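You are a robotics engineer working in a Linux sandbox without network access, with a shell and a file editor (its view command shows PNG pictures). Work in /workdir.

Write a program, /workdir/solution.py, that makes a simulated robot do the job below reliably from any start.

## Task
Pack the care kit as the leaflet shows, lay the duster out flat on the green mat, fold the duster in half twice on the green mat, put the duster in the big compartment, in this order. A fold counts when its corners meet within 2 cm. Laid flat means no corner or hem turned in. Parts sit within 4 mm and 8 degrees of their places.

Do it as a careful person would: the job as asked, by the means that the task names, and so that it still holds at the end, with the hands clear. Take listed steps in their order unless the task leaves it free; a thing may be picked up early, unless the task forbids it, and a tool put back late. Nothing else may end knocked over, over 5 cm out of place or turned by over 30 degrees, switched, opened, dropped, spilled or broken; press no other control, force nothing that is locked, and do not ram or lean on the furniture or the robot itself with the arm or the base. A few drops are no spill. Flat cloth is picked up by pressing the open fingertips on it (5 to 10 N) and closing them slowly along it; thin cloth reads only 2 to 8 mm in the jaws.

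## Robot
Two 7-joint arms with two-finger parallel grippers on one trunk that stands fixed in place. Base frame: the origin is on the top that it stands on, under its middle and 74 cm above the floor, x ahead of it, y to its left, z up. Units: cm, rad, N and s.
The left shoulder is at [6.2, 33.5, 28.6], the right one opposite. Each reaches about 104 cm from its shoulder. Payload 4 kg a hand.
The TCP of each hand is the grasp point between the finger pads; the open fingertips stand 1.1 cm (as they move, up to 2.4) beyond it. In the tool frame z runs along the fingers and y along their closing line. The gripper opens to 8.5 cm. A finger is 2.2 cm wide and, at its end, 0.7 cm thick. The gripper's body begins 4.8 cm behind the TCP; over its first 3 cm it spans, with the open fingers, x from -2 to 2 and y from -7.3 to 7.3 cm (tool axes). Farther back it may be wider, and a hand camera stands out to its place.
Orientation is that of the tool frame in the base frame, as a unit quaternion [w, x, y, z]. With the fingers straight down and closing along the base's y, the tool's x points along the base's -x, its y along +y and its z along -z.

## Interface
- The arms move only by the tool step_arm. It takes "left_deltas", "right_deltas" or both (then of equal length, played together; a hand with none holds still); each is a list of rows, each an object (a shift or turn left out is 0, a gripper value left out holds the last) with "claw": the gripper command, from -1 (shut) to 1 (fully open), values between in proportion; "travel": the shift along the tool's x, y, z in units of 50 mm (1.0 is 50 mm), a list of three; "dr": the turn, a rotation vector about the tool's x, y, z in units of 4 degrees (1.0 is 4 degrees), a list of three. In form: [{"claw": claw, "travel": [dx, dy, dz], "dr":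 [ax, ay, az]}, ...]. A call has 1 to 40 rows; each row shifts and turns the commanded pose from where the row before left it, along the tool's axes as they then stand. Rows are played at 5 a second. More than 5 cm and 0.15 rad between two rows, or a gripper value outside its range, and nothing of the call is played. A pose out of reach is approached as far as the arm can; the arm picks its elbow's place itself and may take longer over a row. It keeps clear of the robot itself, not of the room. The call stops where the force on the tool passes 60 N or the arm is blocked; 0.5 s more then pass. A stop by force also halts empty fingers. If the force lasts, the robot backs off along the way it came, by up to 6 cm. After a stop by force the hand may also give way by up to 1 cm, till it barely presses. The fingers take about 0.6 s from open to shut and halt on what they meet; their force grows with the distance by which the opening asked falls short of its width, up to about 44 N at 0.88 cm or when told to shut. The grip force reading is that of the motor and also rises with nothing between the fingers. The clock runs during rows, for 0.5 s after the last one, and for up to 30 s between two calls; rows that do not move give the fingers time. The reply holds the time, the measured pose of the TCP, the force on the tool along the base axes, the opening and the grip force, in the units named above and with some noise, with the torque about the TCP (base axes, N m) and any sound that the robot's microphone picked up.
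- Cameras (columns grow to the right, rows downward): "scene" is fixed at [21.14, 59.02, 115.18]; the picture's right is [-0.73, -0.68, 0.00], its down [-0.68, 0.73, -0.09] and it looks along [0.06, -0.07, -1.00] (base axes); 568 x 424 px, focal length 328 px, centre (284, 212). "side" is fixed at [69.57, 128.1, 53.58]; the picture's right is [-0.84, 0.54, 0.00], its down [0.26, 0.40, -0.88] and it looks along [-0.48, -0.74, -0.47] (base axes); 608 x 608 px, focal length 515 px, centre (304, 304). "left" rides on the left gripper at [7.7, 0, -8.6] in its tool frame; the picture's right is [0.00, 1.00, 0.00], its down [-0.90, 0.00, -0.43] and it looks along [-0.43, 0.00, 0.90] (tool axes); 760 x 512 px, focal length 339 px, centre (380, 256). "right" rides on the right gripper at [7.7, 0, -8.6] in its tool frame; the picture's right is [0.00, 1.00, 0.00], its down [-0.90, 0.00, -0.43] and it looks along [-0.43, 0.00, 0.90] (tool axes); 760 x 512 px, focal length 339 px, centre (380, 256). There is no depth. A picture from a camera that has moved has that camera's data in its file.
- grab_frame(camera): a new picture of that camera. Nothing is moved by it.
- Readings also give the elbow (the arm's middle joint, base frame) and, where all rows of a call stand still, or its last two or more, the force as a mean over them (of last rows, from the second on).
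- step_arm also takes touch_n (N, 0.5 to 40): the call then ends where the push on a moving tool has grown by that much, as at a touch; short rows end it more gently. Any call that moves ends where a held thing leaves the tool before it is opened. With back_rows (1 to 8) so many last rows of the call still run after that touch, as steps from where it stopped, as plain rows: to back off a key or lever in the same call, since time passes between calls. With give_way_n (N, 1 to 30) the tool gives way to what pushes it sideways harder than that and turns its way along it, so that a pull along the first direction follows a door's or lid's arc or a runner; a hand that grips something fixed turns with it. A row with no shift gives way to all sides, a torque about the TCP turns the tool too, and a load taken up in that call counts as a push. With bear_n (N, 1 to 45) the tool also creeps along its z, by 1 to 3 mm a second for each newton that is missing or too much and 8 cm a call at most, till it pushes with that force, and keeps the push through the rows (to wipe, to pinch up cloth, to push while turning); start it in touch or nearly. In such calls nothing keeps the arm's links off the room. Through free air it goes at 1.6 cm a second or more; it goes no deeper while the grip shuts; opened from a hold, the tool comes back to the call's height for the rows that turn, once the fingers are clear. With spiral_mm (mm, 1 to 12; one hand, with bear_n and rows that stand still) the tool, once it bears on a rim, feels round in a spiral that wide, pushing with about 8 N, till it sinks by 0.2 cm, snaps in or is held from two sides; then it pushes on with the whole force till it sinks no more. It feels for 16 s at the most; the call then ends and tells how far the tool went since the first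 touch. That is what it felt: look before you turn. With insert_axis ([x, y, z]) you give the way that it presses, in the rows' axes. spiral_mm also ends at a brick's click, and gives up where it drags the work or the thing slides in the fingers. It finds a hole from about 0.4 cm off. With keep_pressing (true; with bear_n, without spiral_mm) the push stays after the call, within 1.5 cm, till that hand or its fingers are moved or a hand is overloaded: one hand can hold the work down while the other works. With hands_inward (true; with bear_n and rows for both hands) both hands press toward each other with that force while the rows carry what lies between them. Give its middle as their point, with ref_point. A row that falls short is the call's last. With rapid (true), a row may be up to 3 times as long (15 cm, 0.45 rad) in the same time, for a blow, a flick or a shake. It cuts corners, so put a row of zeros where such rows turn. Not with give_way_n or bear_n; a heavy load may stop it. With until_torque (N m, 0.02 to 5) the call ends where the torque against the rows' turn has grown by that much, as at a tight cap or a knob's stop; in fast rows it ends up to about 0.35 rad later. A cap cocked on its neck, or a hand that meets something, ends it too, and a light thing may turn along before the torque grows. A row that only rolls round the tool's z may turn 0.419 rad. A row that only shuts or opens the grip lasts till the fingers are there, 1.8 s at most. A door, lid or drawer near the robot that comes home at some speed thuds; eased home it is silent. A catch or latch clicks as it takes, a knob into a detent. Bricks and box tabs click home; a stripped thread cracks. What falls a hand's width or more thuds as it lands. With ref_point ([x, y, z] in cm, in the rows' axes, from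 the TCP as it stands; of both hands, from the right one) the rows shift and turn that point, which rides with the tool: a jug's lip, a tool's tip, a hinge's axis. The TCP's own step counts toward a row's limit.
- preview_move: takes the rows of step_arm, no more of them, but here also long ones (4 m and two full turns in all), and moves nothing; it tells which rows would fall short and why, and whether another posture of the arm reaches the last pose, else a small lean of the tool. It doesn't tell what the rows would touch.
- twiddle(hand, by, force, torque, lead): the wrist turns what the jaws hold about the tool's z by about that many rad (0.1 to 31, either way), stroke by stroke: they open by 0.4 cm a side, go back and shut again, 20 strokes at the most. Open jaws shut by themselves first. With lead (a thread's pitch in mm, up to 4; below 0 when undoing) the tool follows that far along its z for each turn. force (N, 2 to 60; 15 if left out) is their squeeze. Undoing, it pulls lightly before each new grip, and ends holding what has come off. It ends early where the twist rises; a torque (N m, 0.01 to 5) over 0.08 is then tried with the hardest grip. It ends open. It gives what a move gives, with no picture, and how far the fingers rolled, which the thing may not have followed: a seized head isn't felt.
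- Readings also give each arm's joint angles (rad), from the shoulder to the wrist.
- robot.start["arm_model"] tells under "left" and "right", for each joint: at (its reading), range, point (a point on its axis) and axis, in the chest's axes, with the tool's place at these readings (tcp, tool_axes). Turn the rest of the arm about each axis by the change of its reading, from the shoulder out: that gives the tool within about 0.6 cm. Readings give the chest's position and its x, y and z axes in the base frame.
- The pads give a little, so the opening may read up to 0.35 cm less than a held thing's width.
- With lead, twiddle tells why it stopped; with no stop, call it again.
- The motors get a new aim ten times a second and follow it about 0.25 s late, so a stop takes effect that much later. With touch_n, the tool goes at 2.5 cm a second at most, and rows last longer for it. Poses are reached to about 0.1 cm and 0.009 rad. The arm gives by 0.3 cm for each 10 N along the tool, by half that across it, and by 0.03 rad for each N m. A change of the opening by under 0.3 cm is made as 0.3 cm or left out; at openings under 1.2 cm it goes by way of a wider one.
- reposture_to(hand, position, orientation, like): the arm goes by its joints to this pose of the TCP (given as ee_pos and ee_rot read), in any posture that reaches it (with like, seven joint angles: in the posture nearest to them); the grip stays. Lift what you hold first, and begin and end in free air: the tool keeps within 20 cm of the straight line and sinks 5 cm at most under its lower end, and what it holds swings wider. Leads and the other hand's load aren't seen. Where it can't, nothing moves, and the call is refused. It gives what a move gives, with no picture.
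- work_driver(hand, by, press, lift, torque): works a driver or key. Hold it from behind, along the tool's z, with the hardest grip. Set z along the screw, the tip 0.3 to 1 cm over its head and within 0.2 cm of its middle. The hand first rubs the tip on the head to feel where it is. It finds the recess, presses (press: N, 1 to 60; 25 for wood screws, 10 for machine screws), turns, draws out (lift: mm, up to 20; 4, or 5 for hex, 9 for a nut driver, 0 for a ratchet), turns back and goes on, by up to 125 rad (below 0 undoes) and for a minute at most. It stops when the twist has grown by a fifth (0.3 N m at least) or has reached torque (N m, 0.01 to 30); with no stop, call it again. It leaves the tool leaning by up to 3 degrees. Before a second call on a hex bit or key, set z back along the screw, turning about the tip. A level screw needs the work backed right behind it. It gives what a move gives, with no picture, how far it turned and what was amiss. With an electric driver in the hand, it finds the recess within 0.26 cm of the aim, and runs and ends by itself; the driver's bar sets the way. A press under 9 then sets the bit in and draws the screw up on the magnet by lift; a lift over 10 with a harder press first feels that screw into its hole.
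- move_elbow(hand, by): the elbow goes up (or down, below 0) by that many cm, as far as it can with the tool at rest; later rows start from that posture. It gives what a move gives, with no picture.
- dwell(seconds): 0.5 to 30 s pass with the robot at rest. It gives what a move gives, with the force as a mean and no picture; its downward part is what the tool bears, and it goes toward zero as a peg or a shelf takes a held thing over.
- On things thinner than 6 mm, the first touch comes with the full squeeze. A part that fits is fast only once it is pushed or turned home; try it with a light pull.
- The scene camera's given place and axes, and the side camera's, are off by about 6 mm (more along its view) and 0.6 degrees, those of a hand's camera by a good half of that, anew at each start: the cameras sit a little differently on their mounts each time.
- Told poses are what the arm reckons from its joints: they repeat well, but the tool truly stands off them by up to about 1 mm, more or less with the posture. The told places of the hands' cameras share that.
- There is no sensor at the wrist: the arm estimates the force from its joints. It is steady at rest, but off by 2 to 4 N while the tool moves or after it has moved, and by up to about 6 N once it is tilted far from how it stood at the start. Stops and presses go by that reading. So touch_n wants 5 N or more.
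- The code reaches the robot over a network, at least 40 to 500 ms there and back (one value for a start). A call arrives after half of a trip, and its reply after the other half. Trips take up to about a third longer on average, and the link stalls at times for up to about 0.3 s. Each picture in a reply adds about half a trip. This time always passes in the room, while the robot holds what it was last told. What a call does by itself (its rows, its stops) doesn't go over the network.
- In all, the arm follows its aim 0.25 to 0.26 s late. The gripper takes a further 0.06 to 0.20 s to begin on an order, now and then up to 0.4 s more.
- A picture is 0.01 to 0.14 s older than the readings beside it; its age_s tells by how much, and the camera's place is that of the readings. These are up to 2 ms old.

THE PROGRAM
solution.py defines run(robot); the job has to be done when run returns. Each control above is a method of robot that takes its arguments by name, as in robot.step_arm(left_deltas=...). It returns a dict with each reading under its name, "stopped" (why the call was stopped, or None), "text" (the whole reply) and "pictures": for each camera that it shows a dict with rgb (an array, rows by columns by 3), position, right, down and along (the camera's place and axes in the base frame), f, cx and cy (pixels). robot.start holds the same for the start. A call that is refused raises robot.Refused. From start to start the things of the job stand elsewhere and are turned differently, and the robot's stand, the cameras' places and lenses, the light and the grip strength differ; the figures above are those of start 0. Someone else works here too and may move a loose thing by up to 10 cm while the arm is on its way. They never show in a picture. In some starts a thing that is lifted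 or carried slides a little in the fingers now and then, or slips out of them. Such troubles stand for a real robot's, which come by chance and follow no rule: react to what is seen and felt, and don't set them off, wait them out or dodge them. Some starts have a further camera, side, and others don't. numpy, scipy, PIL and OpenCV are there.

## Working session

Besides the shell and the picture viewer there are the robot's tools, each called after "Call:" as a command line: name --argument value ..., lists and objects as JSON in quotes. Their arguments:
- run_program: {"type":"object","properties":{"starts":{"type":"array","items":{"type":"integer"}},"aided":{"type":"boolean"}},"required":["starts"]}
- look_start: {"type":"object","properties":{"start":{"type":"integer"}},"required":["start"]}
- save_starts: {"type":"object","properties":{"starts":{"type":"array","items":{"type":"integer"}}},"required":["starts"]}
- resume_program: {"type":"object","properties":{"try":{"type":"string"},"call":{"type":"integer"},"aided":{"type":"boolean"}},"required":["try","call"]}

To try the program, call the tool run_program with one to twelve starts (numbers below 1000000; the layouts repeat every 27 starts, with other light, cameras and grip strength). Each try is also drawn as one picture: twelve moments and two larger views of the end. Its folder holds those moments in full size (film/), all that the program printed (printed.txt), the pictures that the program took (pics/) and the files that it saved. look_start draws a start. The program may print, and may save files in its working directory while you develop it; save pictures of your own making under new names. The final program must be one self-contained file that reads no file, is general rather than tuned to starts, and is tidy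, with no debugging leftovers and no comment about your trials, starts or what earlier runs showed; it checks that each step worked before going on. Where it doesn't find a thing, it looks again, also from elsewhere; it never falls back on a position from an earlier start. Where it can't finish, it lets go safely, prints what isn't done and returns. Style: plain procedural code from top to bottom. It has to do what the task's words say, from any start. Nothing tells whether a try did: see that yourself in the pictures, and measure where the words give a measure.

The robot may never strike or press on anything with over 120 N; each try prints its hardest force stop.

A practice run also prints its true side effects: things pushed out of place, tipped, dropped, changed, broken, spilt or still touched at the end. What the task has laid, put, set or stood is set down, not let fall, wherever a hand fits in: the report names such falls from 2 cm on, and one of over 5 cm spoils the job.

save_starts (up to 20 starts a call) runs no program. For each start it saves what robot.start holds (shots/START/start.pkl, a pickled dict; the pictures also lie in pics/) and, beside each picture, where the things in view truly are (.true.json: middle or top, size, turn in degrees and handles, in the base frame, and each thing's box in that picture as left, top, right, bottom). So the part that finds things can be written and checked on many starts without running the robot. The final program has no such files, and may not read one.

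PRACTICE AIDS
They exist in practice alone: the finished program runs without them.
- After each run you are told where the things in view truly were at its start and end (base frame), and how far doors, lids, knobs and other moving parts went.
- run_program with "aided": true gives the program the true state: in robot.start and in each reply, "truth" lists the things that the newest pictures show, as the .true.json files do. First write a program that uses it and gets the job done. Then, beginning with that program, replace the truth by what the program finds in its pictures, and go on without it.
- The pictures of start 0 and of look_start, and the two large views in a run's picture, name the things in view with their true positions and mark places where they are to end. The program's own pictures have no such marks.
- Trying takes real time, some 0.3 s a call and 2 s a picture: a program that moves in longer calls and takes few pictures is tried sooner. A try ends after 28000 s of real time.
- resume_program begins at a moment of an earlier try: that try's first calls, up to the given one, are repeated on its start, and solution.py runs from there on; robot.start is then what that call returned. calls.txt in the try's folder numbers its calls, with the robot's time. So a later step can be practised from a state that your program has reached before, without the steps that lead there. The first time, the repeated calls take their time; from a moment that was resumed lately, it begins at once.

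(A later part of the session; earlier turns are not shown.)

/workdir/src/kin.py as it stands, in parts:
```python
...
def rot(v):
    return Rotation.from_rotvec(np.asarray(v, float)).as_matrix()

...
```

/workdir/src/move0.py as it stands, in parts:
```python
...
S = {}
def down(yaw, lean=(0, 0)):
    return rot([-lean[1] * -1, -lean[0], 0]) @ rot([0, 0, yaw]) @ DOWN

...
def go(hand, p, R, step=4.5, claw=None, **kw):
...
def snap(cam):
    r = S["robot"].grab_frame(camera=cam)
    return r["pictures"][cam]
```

```bash
cd /workdir; ls runs/003_start0 runs/003_start0/pics; head -c 2500 runs/003_start0/printed.txt; cat runs/003_start0/calls.txt | cut -c1-200
```

```text
runs/003_start0:
calls.txt
film
film.png
pics
printed.txt
solution.py

runs/003_start0/pics:
000_left.json
000_left.png
000_right.json
000_right.png
000_scene.json
000_scene.png
000_side.json
000_side.png
002_left.json
002_left.png
005_left.json
005_left.png
007_left.json
007_left.png
010_left.json
010_left.png
013_left.json
013_left.png
016_left.json
016_left.png
019_left.json
019_left.png
022_left.json
022_left.png
024_left.json
024_left.png
026_right.json
026_right.png
027_scene.json
027_scene.png
go left [30 75 25] err [ 0.06 -0.01  0.02] [ 0.002 -0.002  0.   ] q [-0.524, 0.555, 0.873, 1.47, -0.431, 1.316, -1.71] None t 3.0 F [-0.3, -0.9, -0.9] open 8.52 []
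clock: 3.0
left_ee_pos: [30.06, 74.99, 25.02]
left_ee_rot: [0.001, 0.0, 1.0, 0.001]
left_contact_force: [-0.3, -0.9, -0.9]
left_moment: [0.31, 0.03, -0.06]
left_opening: 8.52
left_gripper_force: 0.0
left_joint angles: [-0.524, 0.555, 0.873, 1.47, -0.431, 1.316, -1.71]
left_elbow: [25.09, 44.99, 64.11]
right_ee_pos: [37.51, 2.91, 28.0]
right_ee_rot: [0.0, 0.0, 1.0, 0.0]
right_contact_force: [-0.2, 0.0, 0.1]
right_moment: [0.03, -0.03, 0.0]
right_opening: 8.52
right_gripper_force: 0.0
right_joint angles: [0.841, 0.426, -0.01, 1.401, 0.005, 1.314, 2.29]
right_elbow: [18.0, -20.38, 66.89]
left joints allow a turn about the tool's z of: [6.109, -1.92]
chest position: [0.01, -0.01, 28.58]
chest axes: [[1.0, 0.0, 0.0], [0.0, 1.0, 0.0], [0.0, 0.0, 1.0]] {'stopped': None, 'clock': 3.0, 'left_ee_pos': [30.06, 74.99, 25.02], 'left_ee_rot': [0.001, 0.0, 1.0, 0.001], 'left_contact_force': [-0.3, -0.9, -0.9], 'left_moment': [0.31, 0.03, -0.06], 'left_opening': 8.52, 'left_gripper_force': 0.0, 'left_joint angles': [-0.524, 0.555, 0.873, 1.47, -0.431, 1.316, -1.71], 'left_elbow': [25.09, 44.99, 64.11], 'right_ee_pos': [37.51, 2.91, 28.0], 'right_ee_rot': [0.0, 0.0, 1.0, 0.0], 'right_contact_force': [-0.2, 0.0, 0.1], 'right_moment': [0.03, -0.03, 0.0], 'right_opening': 8.52, 'right_gripper_force': 0.0, 'right_joint angles': [0.841, 0.426, -0.01, 1.401, 0.005, 1.314, 2.29], 'right_elbow': [18.0, -20.38, 66.89], "left joints allow a turn about the tool's z of": [6.109, -1.92], 'chest position': [0.01, -0.01, 28.58], 'chest axes': [[1.0, 0.0, 0.0], [0.0, 1.0, 0.0], [0.0, 0.0, 1.0]], 'truth': [{'name': 'string wax stick', 'centre': [28.0, 85.3, 3.2], 'size': [2.0, 2.0, 6.4], 'yaw': -8.0, 'tilt': 0, 'foot_top_z': [0.0, 6.4]}, {'name': 'cleaner bottle', 'centre': [1.6, 77.1, 4.3], 'size': [3.2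, 3.2, 8.5], 'yaw': 76.0, 'tilt': 0, 'foot_top_z': [0.0, 8.5]}, {'name': 'lemon oil bottle', 'centre': [5.7, 88.6, 3.8], 'size': [2.6, 2.6, 7.5], 'yaw': -151.0, 'tilt': 0, 'foot_top_z': [0.0, 7.5]}, {'name': 'pick tin', 'centre': [-1.1, 87.2, 1.5], 'size': [4.7, 4.7, 3.0], 'yaw': -167.0, 'tilt': 0, 'foot_top_z': [0.0, 3.0]}, {'name': 'steel slide', 'centre': [13.3, 87.4, 2.8], 'size': [2.4, 2.3, 5.5], 'yaw': 107.0, 'tilt': 0, 'foot_top_z': [0.0, 5.5]}, {'name': 'fret eraser', 'centre': [22.0, 91.4, 1.4], 'size': [2.4, 4.4, 2.8], 1 3.0 s step_arm
2 3.1 s grab_frame
3 5.5 s step_arm
4 5.7 s grab_frame
5 8.1 s step_arm
6 8.2 s grab_frame
7 11.3 s step_arm
8 11.5 s grab_frame
9 14.6 s step_arm
10 16.1 s step_arm
11 16.2 s grab_frame
12 18.6 s step_arm
13 18.7 s grab_frame
14 21.3 s step_arm
15 22.9 s step_arm
16 23.0 s grab_frame
17 24.7 s step_arm
18 24.8 s grab_frame
19 26.5 s step_arm
20 26.6 s grab_frame
21 29.1 s step_arm
22 29.2 s grab_frame
23 29.4 s grab_frame
```

```bash
cd /workdir; cat > dev/mont.py <<'EOF'
import sys,cv2,numpy as np
# usage: mont.py out cols width files...
out,cols,w=sys.argv[1],int(sys.argv[2]),int(sys.argv[3])
ims=[]
for f in sys.argv[4:]:
    i=cv2.imread(f); s=w/i.shape[1]
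    i=cv2.resize(i,None,fx=s,fy=s,interpolation=cv2.INTER_AREA if s<1 else cv2.INTER_CUBIC)
    lab='/'.join([f.split('/')[-3] if f.count('/')>2 else '',f.split('/')[-1]])
    cv2.putText(i,lab,(4,14),cv2.FONT_HERSHEY_SIMPLEX,0.45,(0,0,0),3);cv2.putText(i,lab,(4,14),cv2.FONT_HERSHEY_SIMPLEX,0.45,(0,255,255),1)
    ims.append(i)
h=max(i.shape[0] for i in ims)
ims=[cv2.copyMakeBorder(i,0,h-i.shape[0],0,max(0,w-i.shape[1]),cv2.BORDER_CONSTANT)[:,:w] for i in ims]
while len(ims)%cols: ims.append(np.zeros_like(ims[0]))
cv2.imwrite(out,np.vstack([np.hstack(ims[r:r+cols]) for r in range(0,len(ims),cols)]))
EOF
P=runs/003_start0/pics; python3 dev/mont.py /tmp/a.png 2 760 $P/002_left.png $P/005_left.png $P/007_left.png $P/010_left.png $P/013_left.png $P/016_left.png;  python3 dev/mont.py /tmp/b.png 2 760 $P/019_left.png $P/022_left.png $P/024_left.png $P/026_right.png
```

```text
(no output)
```

View /tmp/a.png

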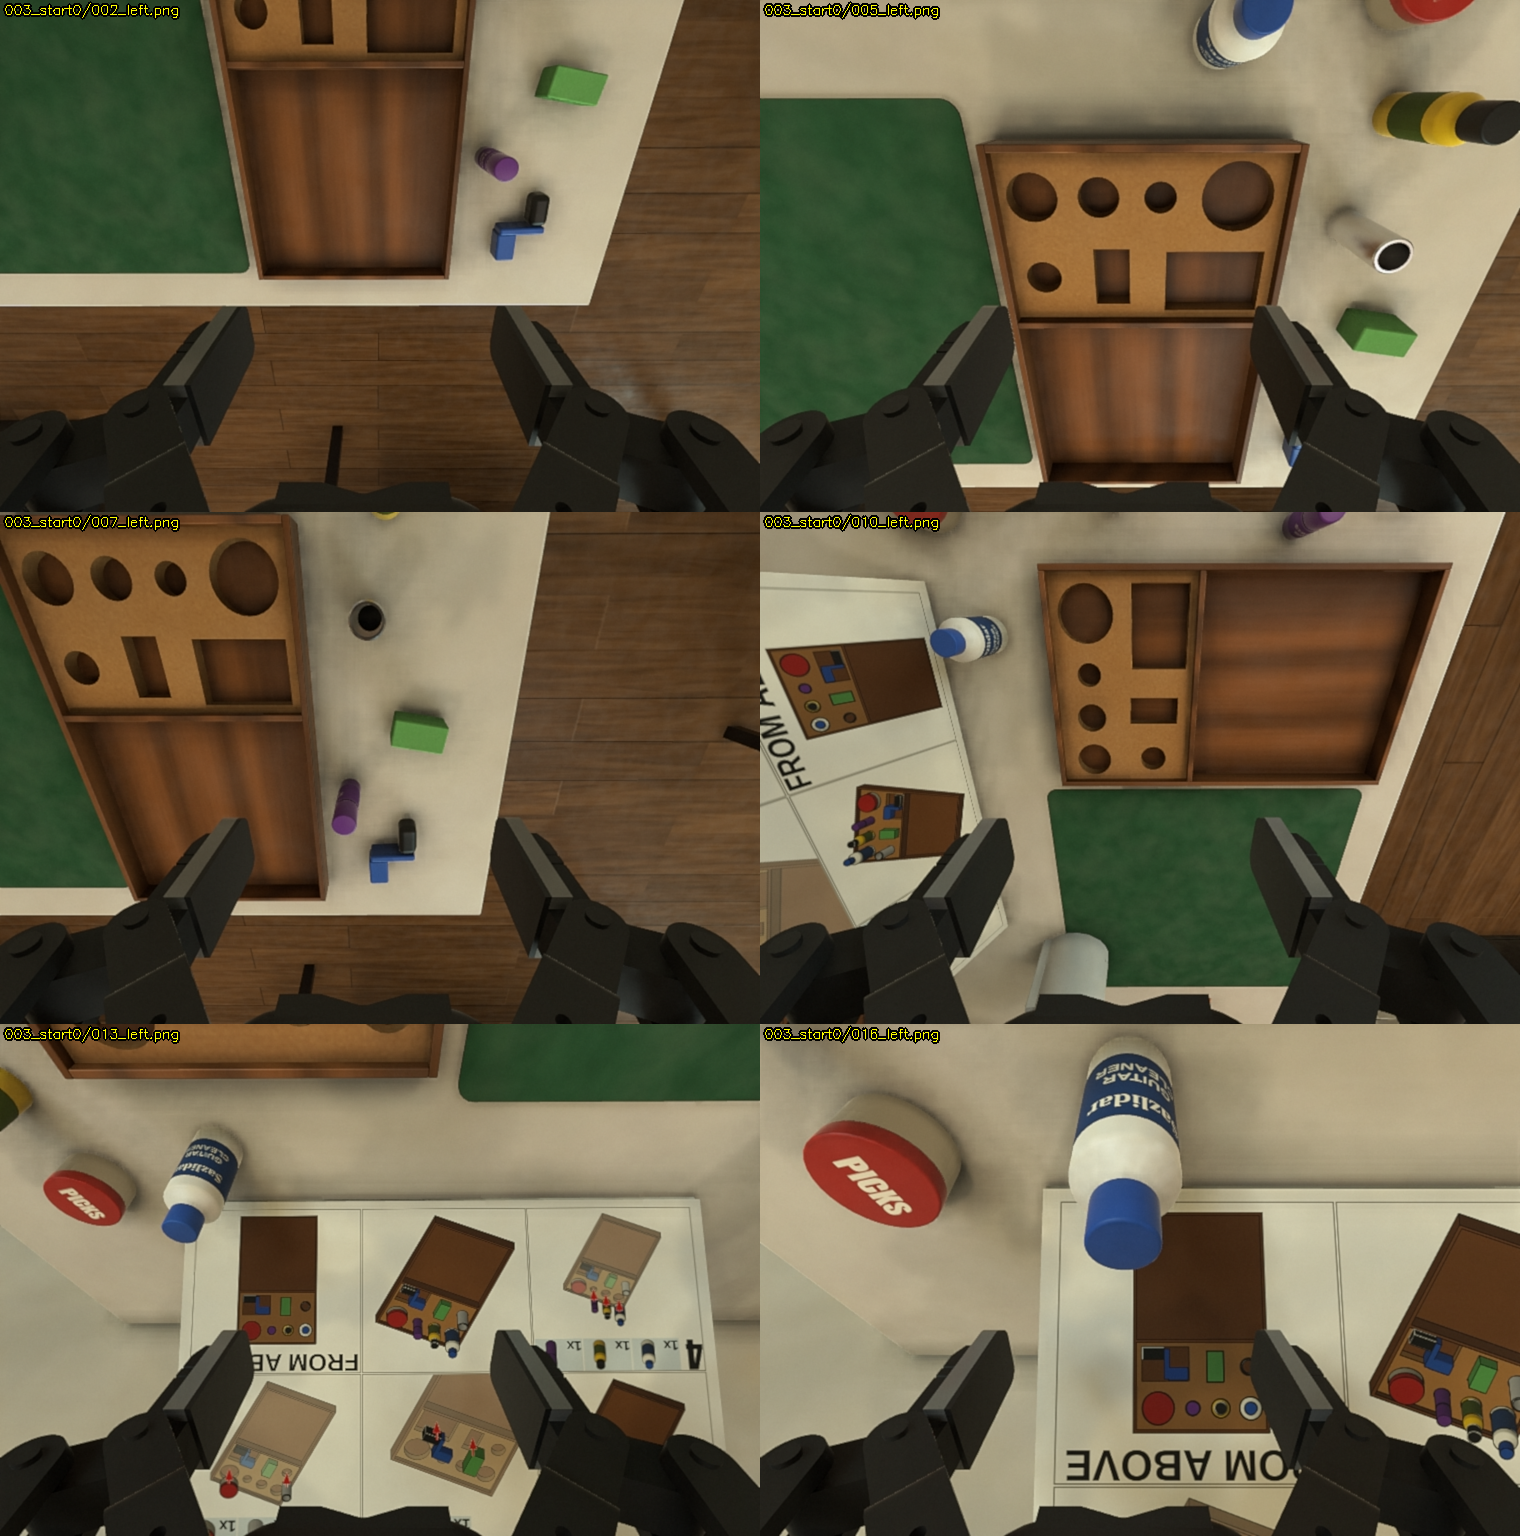

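View /tmp/b.png

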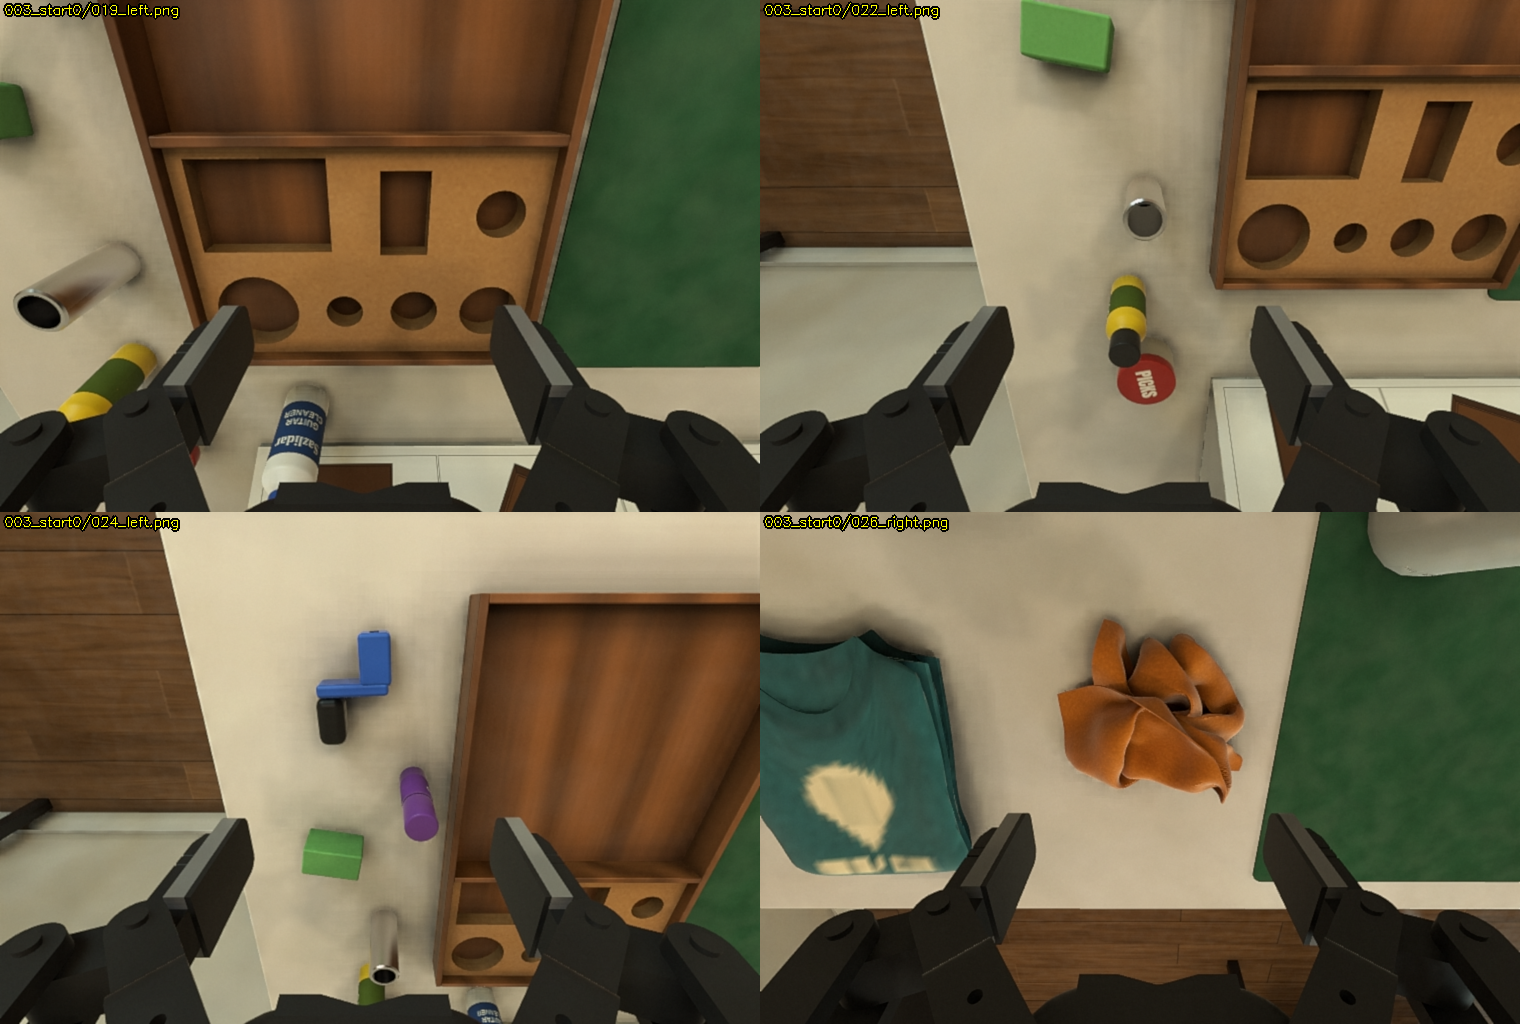

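```bash
cd /workdir; cat > dev/util.py <<'EOF'
import json,cv2,numpy as np
def load(path):
    c=json.load(open(path.replace('.png','.json')))
    for k in ('position','right','down','along'): c[k]=np.array(c[k],float)
    c['rgb']=cv2.imread(path)[:,:,::-1].copy()
    return c
def project(c,P):
    d=np.asarray(P,float)-c['position']
    z=d@c['along']
    return np.stack([c['cx']+c['f']*(d@c['right'])/z,c['cy']+c['f']*(d@c['down'])/z],-1)
def ortho(c,x0,x1,y0,y1,z,res):
    X,Y=np.meshgrid(np.arange(x0,x1,res),np.arange(y0,y1,res),indexing='ij')
    uv=project(c,np.stack([X,Y,np.full_like(X,z)],-1)).astype(np.float32)-0.5
    return cv2.remap(c['rgb'],uv[...,0],uv[...,1],cv2.INTER_CUBIC)
def grid(im,x0,y0,res,step=1):
    im=im.copy()
    for x in range(int(np.ceil(x0)),int(x0+im.shape[0]*res)+1):
        if x%step==0:
            r=int(round((x-x0)/res)); im[r:r+1,::4]=(0,255,255); cv2.putText(im,str(x),(0,r),0,0.4,(255,255,255),1)
    for y in range(int(np.ceil(y0)),int(y0+im.shape[1]*res)+1):
        if y%step==0:
            r=int(round((y-y0)/res)); im[::4,r:r+1]=(0,255,255); cv2.putText(im,str(y),(r,10),0,0.4,(255,255,255),1)
    return im
def save(p,im): cv2.imwrite(p,im[:,:,::-1] if im.ndim==3 else im)
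EOF
python3 -c "
import sys; sys.path.insert(0,'dev')
from util import *
P='runs/003_start0/pics/'
c=load(P+'016_left.png')
a=cv2.resize(c['rgb'][290:440,360:760][::-1,::-1],None,fx=4,fy=4,interpolation=cv2.INTER_CUBIC)
ims=[grid(ortho(load(P+f),6,22,61.5,83.5,2.0,0.0275),6,61.5,0.0275)[:,:800] for f in ('005_left.png','019_left.png')]
save('/tmp/a.png',np.vstack([a,np.hstack(ims)]))
"
```

```text
(no output)
```

View /tmp/a.png

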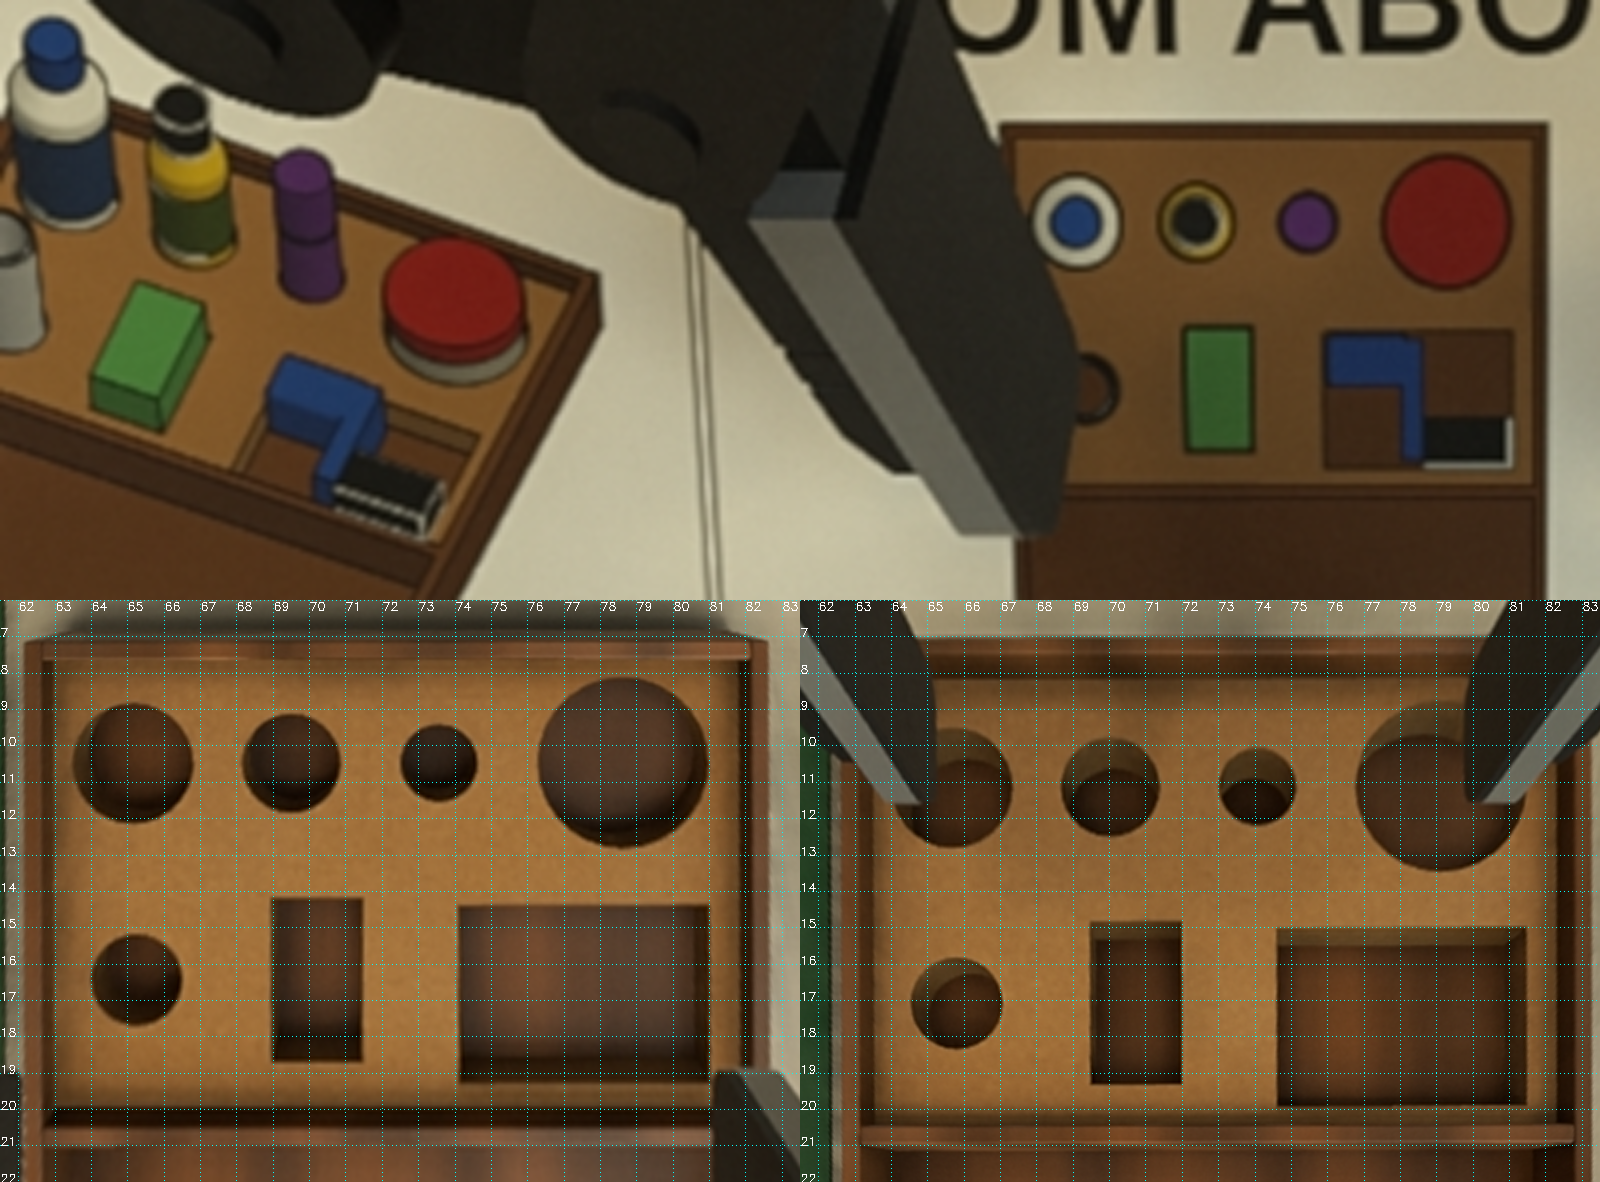

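```bash
cd /workdir; cat > dev/e2.py <<'EOF'

import time
def dus(r=None):
    r = r or S["r"]
    d=[t for t in r["truth"] if t["name"]=="duster"]
    if d: print("   duster", {k:v for k,v in d[0].items() if k not in("name","box")}, "real", round(time.time()-S["t0"]))
    return d[0] if d else None
def claw(hand, vals, **kw):
    S["r"] = S["robot"].step_arm(**{hand + "_deltas": [{"claw": float(v)} for v in vals]}, **kw)
    r=S["r"]; print("claw", r[hand+"_ee_pos"], r[hand+"_opening"], r[hand+"_gripper_force"], r[hand+"_contact_force"], r["stopped"], r["clock"])
def run(robot):
    S["robot"], S["r"] = robot, robot.start
    S["t0"]=time.time()
    d=dus()
    c=np.array(d["own_corners"][2])
    go("right", [c[0]-1, c[1]-1.5, 15], down(0.785), claw=0.0)
    go("right", [c[0]-1, c[1]-1.5, 4], down(0.785))
    go("right", [c[0]-1, c[1]-1.5, 0.5], down(0.785), touch_n=6); dus()
    snap("right")
    claw("right", np.linspace(0,-1,8), bear_n=7); dus()
    go("right", [c[0]-1, c[1]-1.5, 10], down(0.785), step=2); dus()
    snap("right")
    go("right", [c[0]-1, c[1]-1.5, 45], down(0.785), step=3); dus()
    snap("side")
    S["r"]=robot.dwell(seconds=2); dus()
    snap("side"); snap("scene"); snap("right")
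EOF
cat src/kin.py src/move0.py dev/e2.py > solution.py
```

```text
(no output)
```

Call:
run_program --starts '[0]' --aided true

```text
start 0: the program ran to its end; ended at 26 s after 13 calls; force stops 0; side effects: orange duster is still touched; picture: runs/004_start0/film.png
truly, at the start (base frame, cm): string wax stick middle [28.0, 85.3, 3.2], turned -8.0 degrees; cleaner bottle middle [1.6, 77.1, 4.3], turned 76.0 degrees; lemon oil bottle middle [5.7, 88.6, 3.8], turned -151.0 degrees; pick tin middle [-1.1, 87.2, 1.5], turned -167.0 degrees; steel slide middle [13.3, 87.4, 2.8], turned 107.0 degrees; fret eraser middle [22.0, 91.4, 1.4], turned -10.0 degrees; string winder middle [34.8, 89.4, 1.1], turned -178.0 degrees; duster middle [21.5, 14.2, 2.2], its own corners [[13.5, 9.9, 0.7], [17.9, 16.8, 0.1], [26.8, 22.1, 0.1], [19.4, 5.5, 0.1]], 19% lying open; green mat top [22.7, 43.0, 0.2], turned 90.0 degrees; big compartment top [30.2, 72.5, 0.6], turned 90.0 degrees; folded teal t-shirt middle [25.0, -12.5, 3.1], turned 91.0 degrees; folded teal t-shirt middle [24.7, -12.9, 1.0], turned 89.0 degrees; care case middle [23.7, 72.5, 1.3], turned 90.0 degrees
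truly, at the end (base frame, cm): string wax stick middle [28.0, 85.3, 3.2], turned -8.0 degrees; cleaner bottle middle [1.6, 77.1, 4.3], turned 76.0 degrees; lemon oil bottle middle [5.7, 88.6, 3.8], turned -151.0 degrees; pick tin middle [-1.1, 87.2, 1.5], turned -167.0 degrees; steel slide middle [13.3, 87.4, 2.8], turned 107.0 degrees; fret eraser middle [22.0, 91.4, 1.4], turned -10.0 degrees; string winder middle [34.8, 89.4, 1.1], turned -178.0 degrees; duster middle [23.4, 18.4, 14.7], its own corners [[27.9, 13.5, 0.1], [24.1, 22.0, 5.9], [26.8, 21.5, 28.3], [17.9, 21.1, 12.5]], 11% lying open; green mat top [22.7, 43.0, 0.2], turned 90.0 degrees; big compartment top [30.2, 72.5, 0.6], turned 90.0 degrees; care case middle [23.7, 72.5, 1.3], turned 90.0 degrees; folded teal t-shirt middle [25.0, -12.5, 3.1], turned 91.0 degrees; folded teal t-shirt middle [24.7, -12.9, 1.0], turned 89.0 degrees
7.2, 'own_corners': [[13.5, 9.9, 0.7], [17.9, 16.8, 0.1], [26.8, 22.1, 0.1], [19.4, 5.5, 0.1]], 'lies_open': 0.19} real 0
go right [25.8 20.6 15. ] err [ 0.1  -0.06  0.  ] [0.002 0.001 0.001] q [1.103, 0.764, -0.209, 1.257, 0.159, 1.136, 2.604] None t 2.7 F [0.1, -2.2, -0.9] open 4.24 []
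go right [25.8 20.6  4. ] err [-0.09  0.08 -0.03] [0.002 0.001 0.001] q [1.121, 0.908, -0.18, 1.356, 0.18, 0.894, 2.581] None t 4.7 F [-0.8, -3.9, -0.8] open 4.24 []
go right [25.8 20.6  0.5] err [-0.05 -0.05  1.71] [-0.001  0.002  0.001] q [1.117, 0.935, -0.182, 1.367, 0.192, 0.857, 2.574] stopped in row 1 (right hand): the force on the tool changed by as much as was asked; the commanded pose now lies on the row's line, as far along as the tool got t 6.5 F [-1.0, -3.4, 0.6] open 4.24 []
   duster {'centre': [21.5, 14.2, 2.2], 'corners': [[26.0, 6.8, 0.5], [26.7, 22.1, 0.1], [16.3, 18.4, 1.3], [13.5, 9.9, 0.7]], 'top_z': 7.2, 'own_corners': [[13.5, 9.9, 0.7], [17.9, 16.8, 0.1], [26.7, 22.1, 0.1], [19.4, 5.5, 0.1]], 'lies_open': 0.19} real 11
claw [25.86, 20.84, 2.4] 0.24 43.9 [-0.9, -4.1, 6.6] None 19.1
   duster {'centre': [21.4, 14.2, 2.2], 'corners': [[26.1, 6.8, 0.6], [26.9, 21.8, 0.6], [17.2, 19.3, 0.7], [13.5, 9.9, 0.7]], 'top_z': 7.6, 'own_corners': [[13.5, 9.9, 0.7], [17.9, 16.8, 0.1], [26.9, 21.8, 0.6], [19.4, 5.4, 0.1]], 'lies_open': 0.18} real 49
go right [25.8 20.6 10. ] err [-0.03 -0.22 -0.54] [-0.006 -0.     0.001] q [1.1, 0.833, -0.218, 1.319, 0.194, 1.018, 2.573] None t 20.5 F [-0.2, -3.0, -0.7] open 0.24 []
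   duster {'centre': [21.5, 14.5, 3.1], 'corners': [[26.8, 21.4, 7.6], [17.2, 19.3, 0.6], [13.6, 9.8, 0.6], [26.6, 7.3, 0.9]], 'top_z': 12.3, 'own_corners': [[13.6, 9.8, 0.6], [17.9, 16.8, 0.1], [26.8, 21.4, 7.6], [19.8, 6.2, 0.1]], 'lies_open': 0.18} real 54
go right [25.8 20.6 45. ] err [ -0.05  -0.06 -14.78] [-0.005 -0.004  0.001] q [1.108, 0.675, -0.251, 0.925, 0.161, 1.562, 2.618] None t 22.9 F [0.4, -2.5, -0.1] open 0.24 []
   duster {'centre': [23.4, 18.0, 14.7], 'corners': [[30.5, 18.5, 0.9], [19.6, 22.6, 4.9], [18.7, 14.5, 3.6], [28.0, 13.4, 0.1]], 'top_z': 32.3, 'own_corners': [[28.0, 13.4, 0.1], [23.9, 20.1, 5.8], [26.8, 21.5, 28.4], [18.8, 21.1, 12.4]], 'lies_open': 0.1} real 66
   duster {'centre': [23.4, 18.4, 14.7], 'corners': [[31.0, 17.7, 2.0], [19.2, 23.5, 5.1], [18.4, 15.4, 3.4], [27.9, 13.5, 0.1]], 'top_z': 32.3, 'own_corners': [[27.9, 13.5, 0.1], [24.1, 21.8, 5.9], [26.8, 21.5, 28.3], [17.8, 21.0, 12.6]], 'lies_open': 0.11} real 75
```

```bash
cd /workdir; ls runs/004_start0/pics; cat runs/004_start0/calls.txt; P=runs/004_start0/pics; python3 dev/mont.py /tmp/a.png 3 608 $(ls $P/*.png | grep -v 000_)
```

```text
000_left.json
000_left.png
000_right.json
000_right.png
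000_scene.json
000_scene.png
000_side.json
000_side.png
005_right.json
005_right.png
009_right.json
009_right.png
011_side.json
011_side.png
014_side.json
014_side.png
015_scene.json
015_scene.png
016_right.json
016_right.png
1 2.7 s step_arm
2 4.7 s step_arm
3 6.5 s step_arm
4 6.6 s grab_frame
5 19.1 s step_arm
6 20.5 s step_arm
7 20.6 s grab_frame
8 22.9 s step_arm
9 23.1 s grab_frame
10 25.7 s dwell
11 25.9 s grab_frame
12 26.1 s grab_frame
13 26.3 s grab_frame
```

View /tmp/a.png

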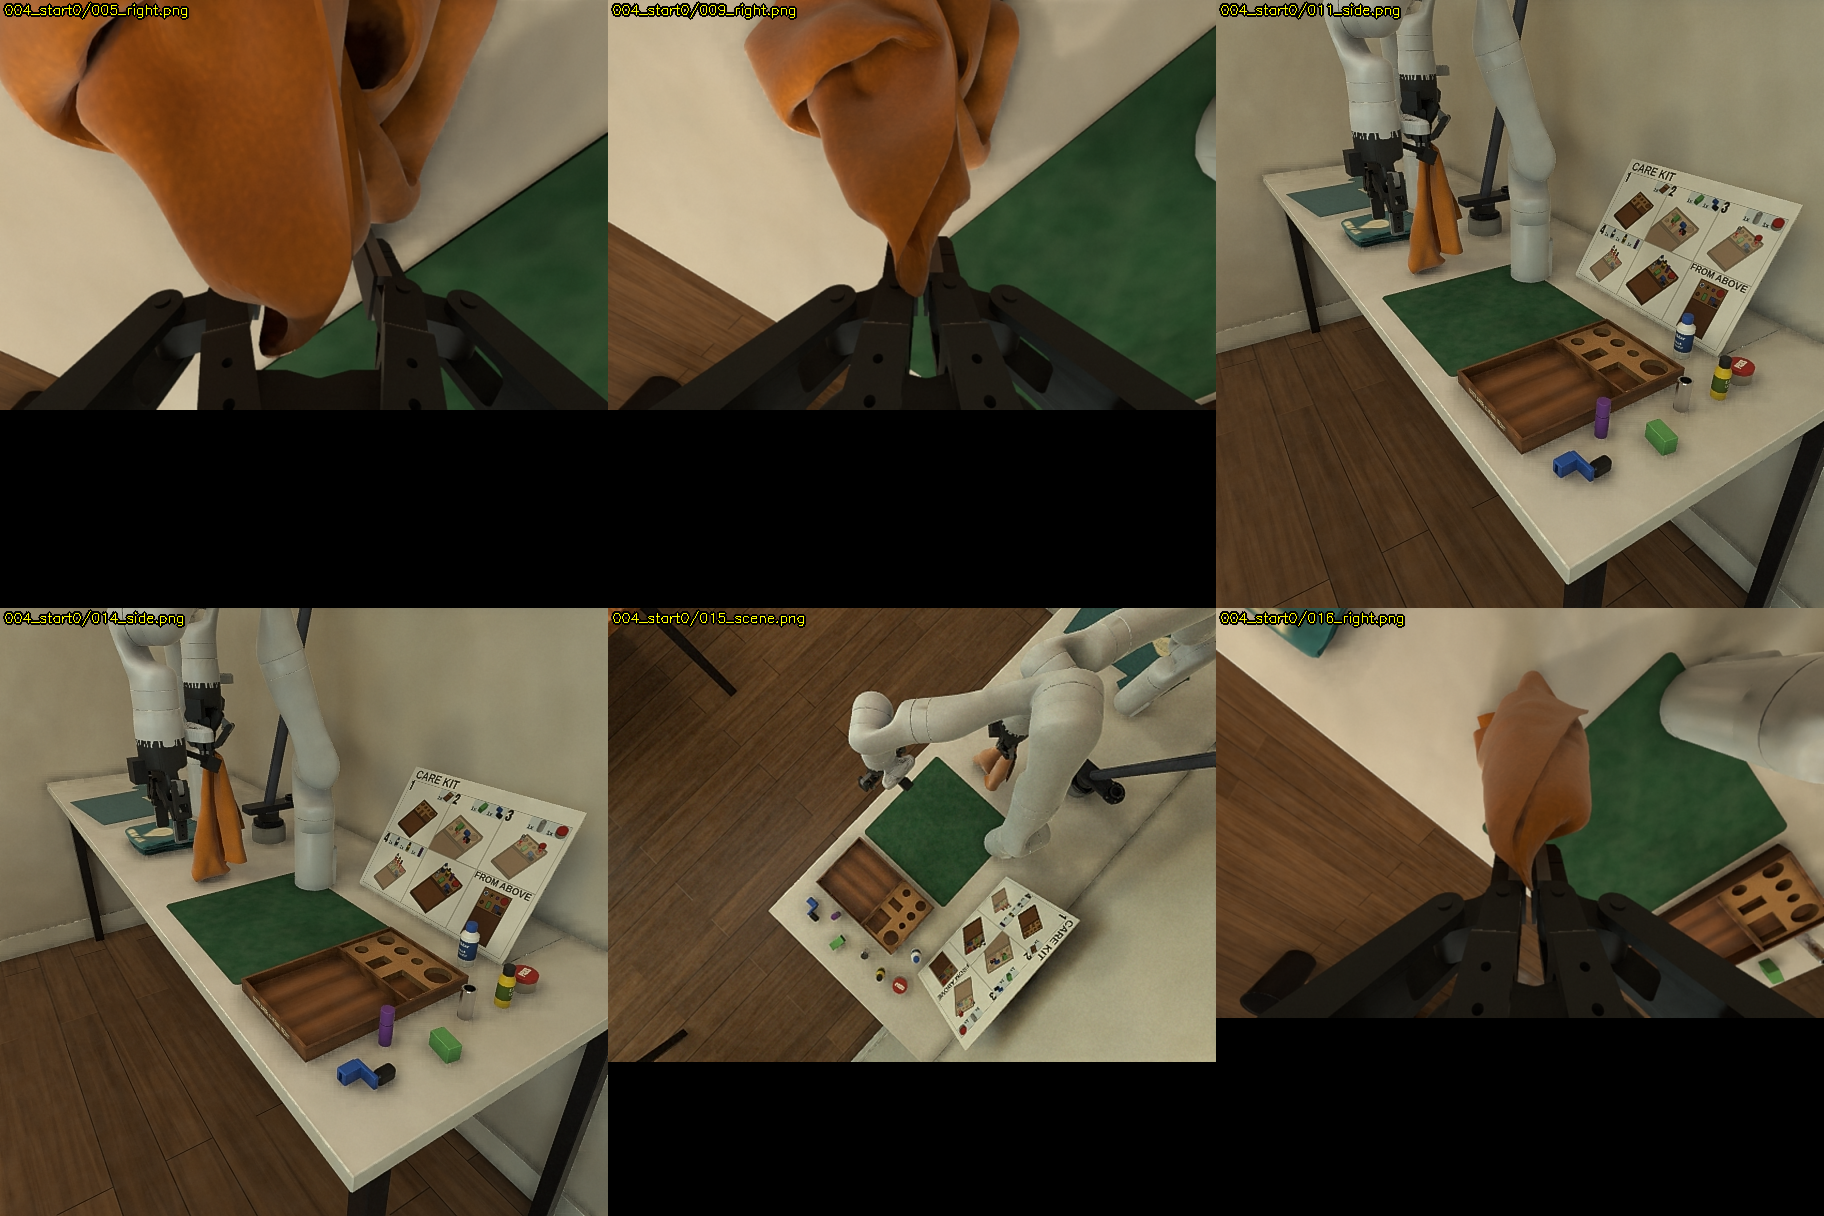

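```bash
cd /workdir; cat > dev/common.py <<'EOF'

import time
def dus(r=None):
    r = r or S["r"]
    d=[t for t in r.get("truth",[]) if t["name"]=="duster"]
    if d: print("   duster", d[0]["own_corners"], d[0]["lies_open"], "top", d[0]["top_z"], "real", round(time.time()-S["t0"]))
    return d[0] if d else None
def claw(hand, vals, dz=0.0, **kw):
    S["r"] = S["robot"].step_arm(**{hand + "_deltas": [{"claw": float(v), "travel":[0,0,dz/5/len(vals)]} for v in vals]}, **kw)
    r=S["r"]; print("claw", r[hand+"_ee_pos"], r[hand+"_opening"], r[hand+"_gripper_force"], r[hand+"_contact_force"], r["stopped"], r["clock"])
EOF
cat > dev/e3.py <<'EOF'
def run(robot):
    S["robot"], S["r"] = robot, robot.start
    S["t0"]=time.time()
    d=dus()
    go("left", [25, 75, 35], down(0))
    go("left", [28, 72, 25], down(-1.57))
    cs=np.array(d["own_corners"]); m=np.array(d["centre"])
    c=cs[np.argmax(np.linalg.norm((cs-m)[:,:2],axis=1)-cs[:,2])]
    u=(m-c)[:2]; u/=np.linalg.norm(u)
    yaw=np.arctan2(u[1],u[0]); 
    yaw=(yaw+np.pi/2+np.pi/2)%np.pi-np.pi/2-np.pi/2
    p=c[:2]+u*0.8
    go("right", [m[0]-3, m[1], 18], down(0)); snap("right")
    go("right", [*p, 10], down(yaw), claw=-0.2)
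    go("right", [*p, 2.3], down(yaw), step=2)
    claw("right", np.r_[np.linspace(-0.2,-1,4),-1,-1], dz=-0.15); dus()
    go("right", [*p, 12], down(yaw), step=3); dus()
    go("right", [28, 15, 48], down(0,(0,0.8)), step=4); dus()
    go("left", [28, 48, 22], down(-1.57,(0,-1.1)))
    dus()
    snap("side"); snap("left")
    go("right", [28, 15, 48], rot([0,0,-0.8])@down(0,(0,0.8)), step=4); dus()
    snap("left")
    go("left", [28, 72, 25], down(-1.57))
    go("right", [28, 54, 44], down(0,(0,1.2)), step=4); dus()
    go("right", [28, 48, 28], down(0,(0,1.0)), step=3); dus()
    go("right", [28, 20, 5], down(0,(0,0.3)), step=3); dus()
    go("left", [28, 45, 25], down(-1.57))
    snap("left"); snap("scene"); dus()
EOF
cat src/kin.py src/move0.py dev/common.py dev/e3.py > solution.py
```

```text
(no output)
```

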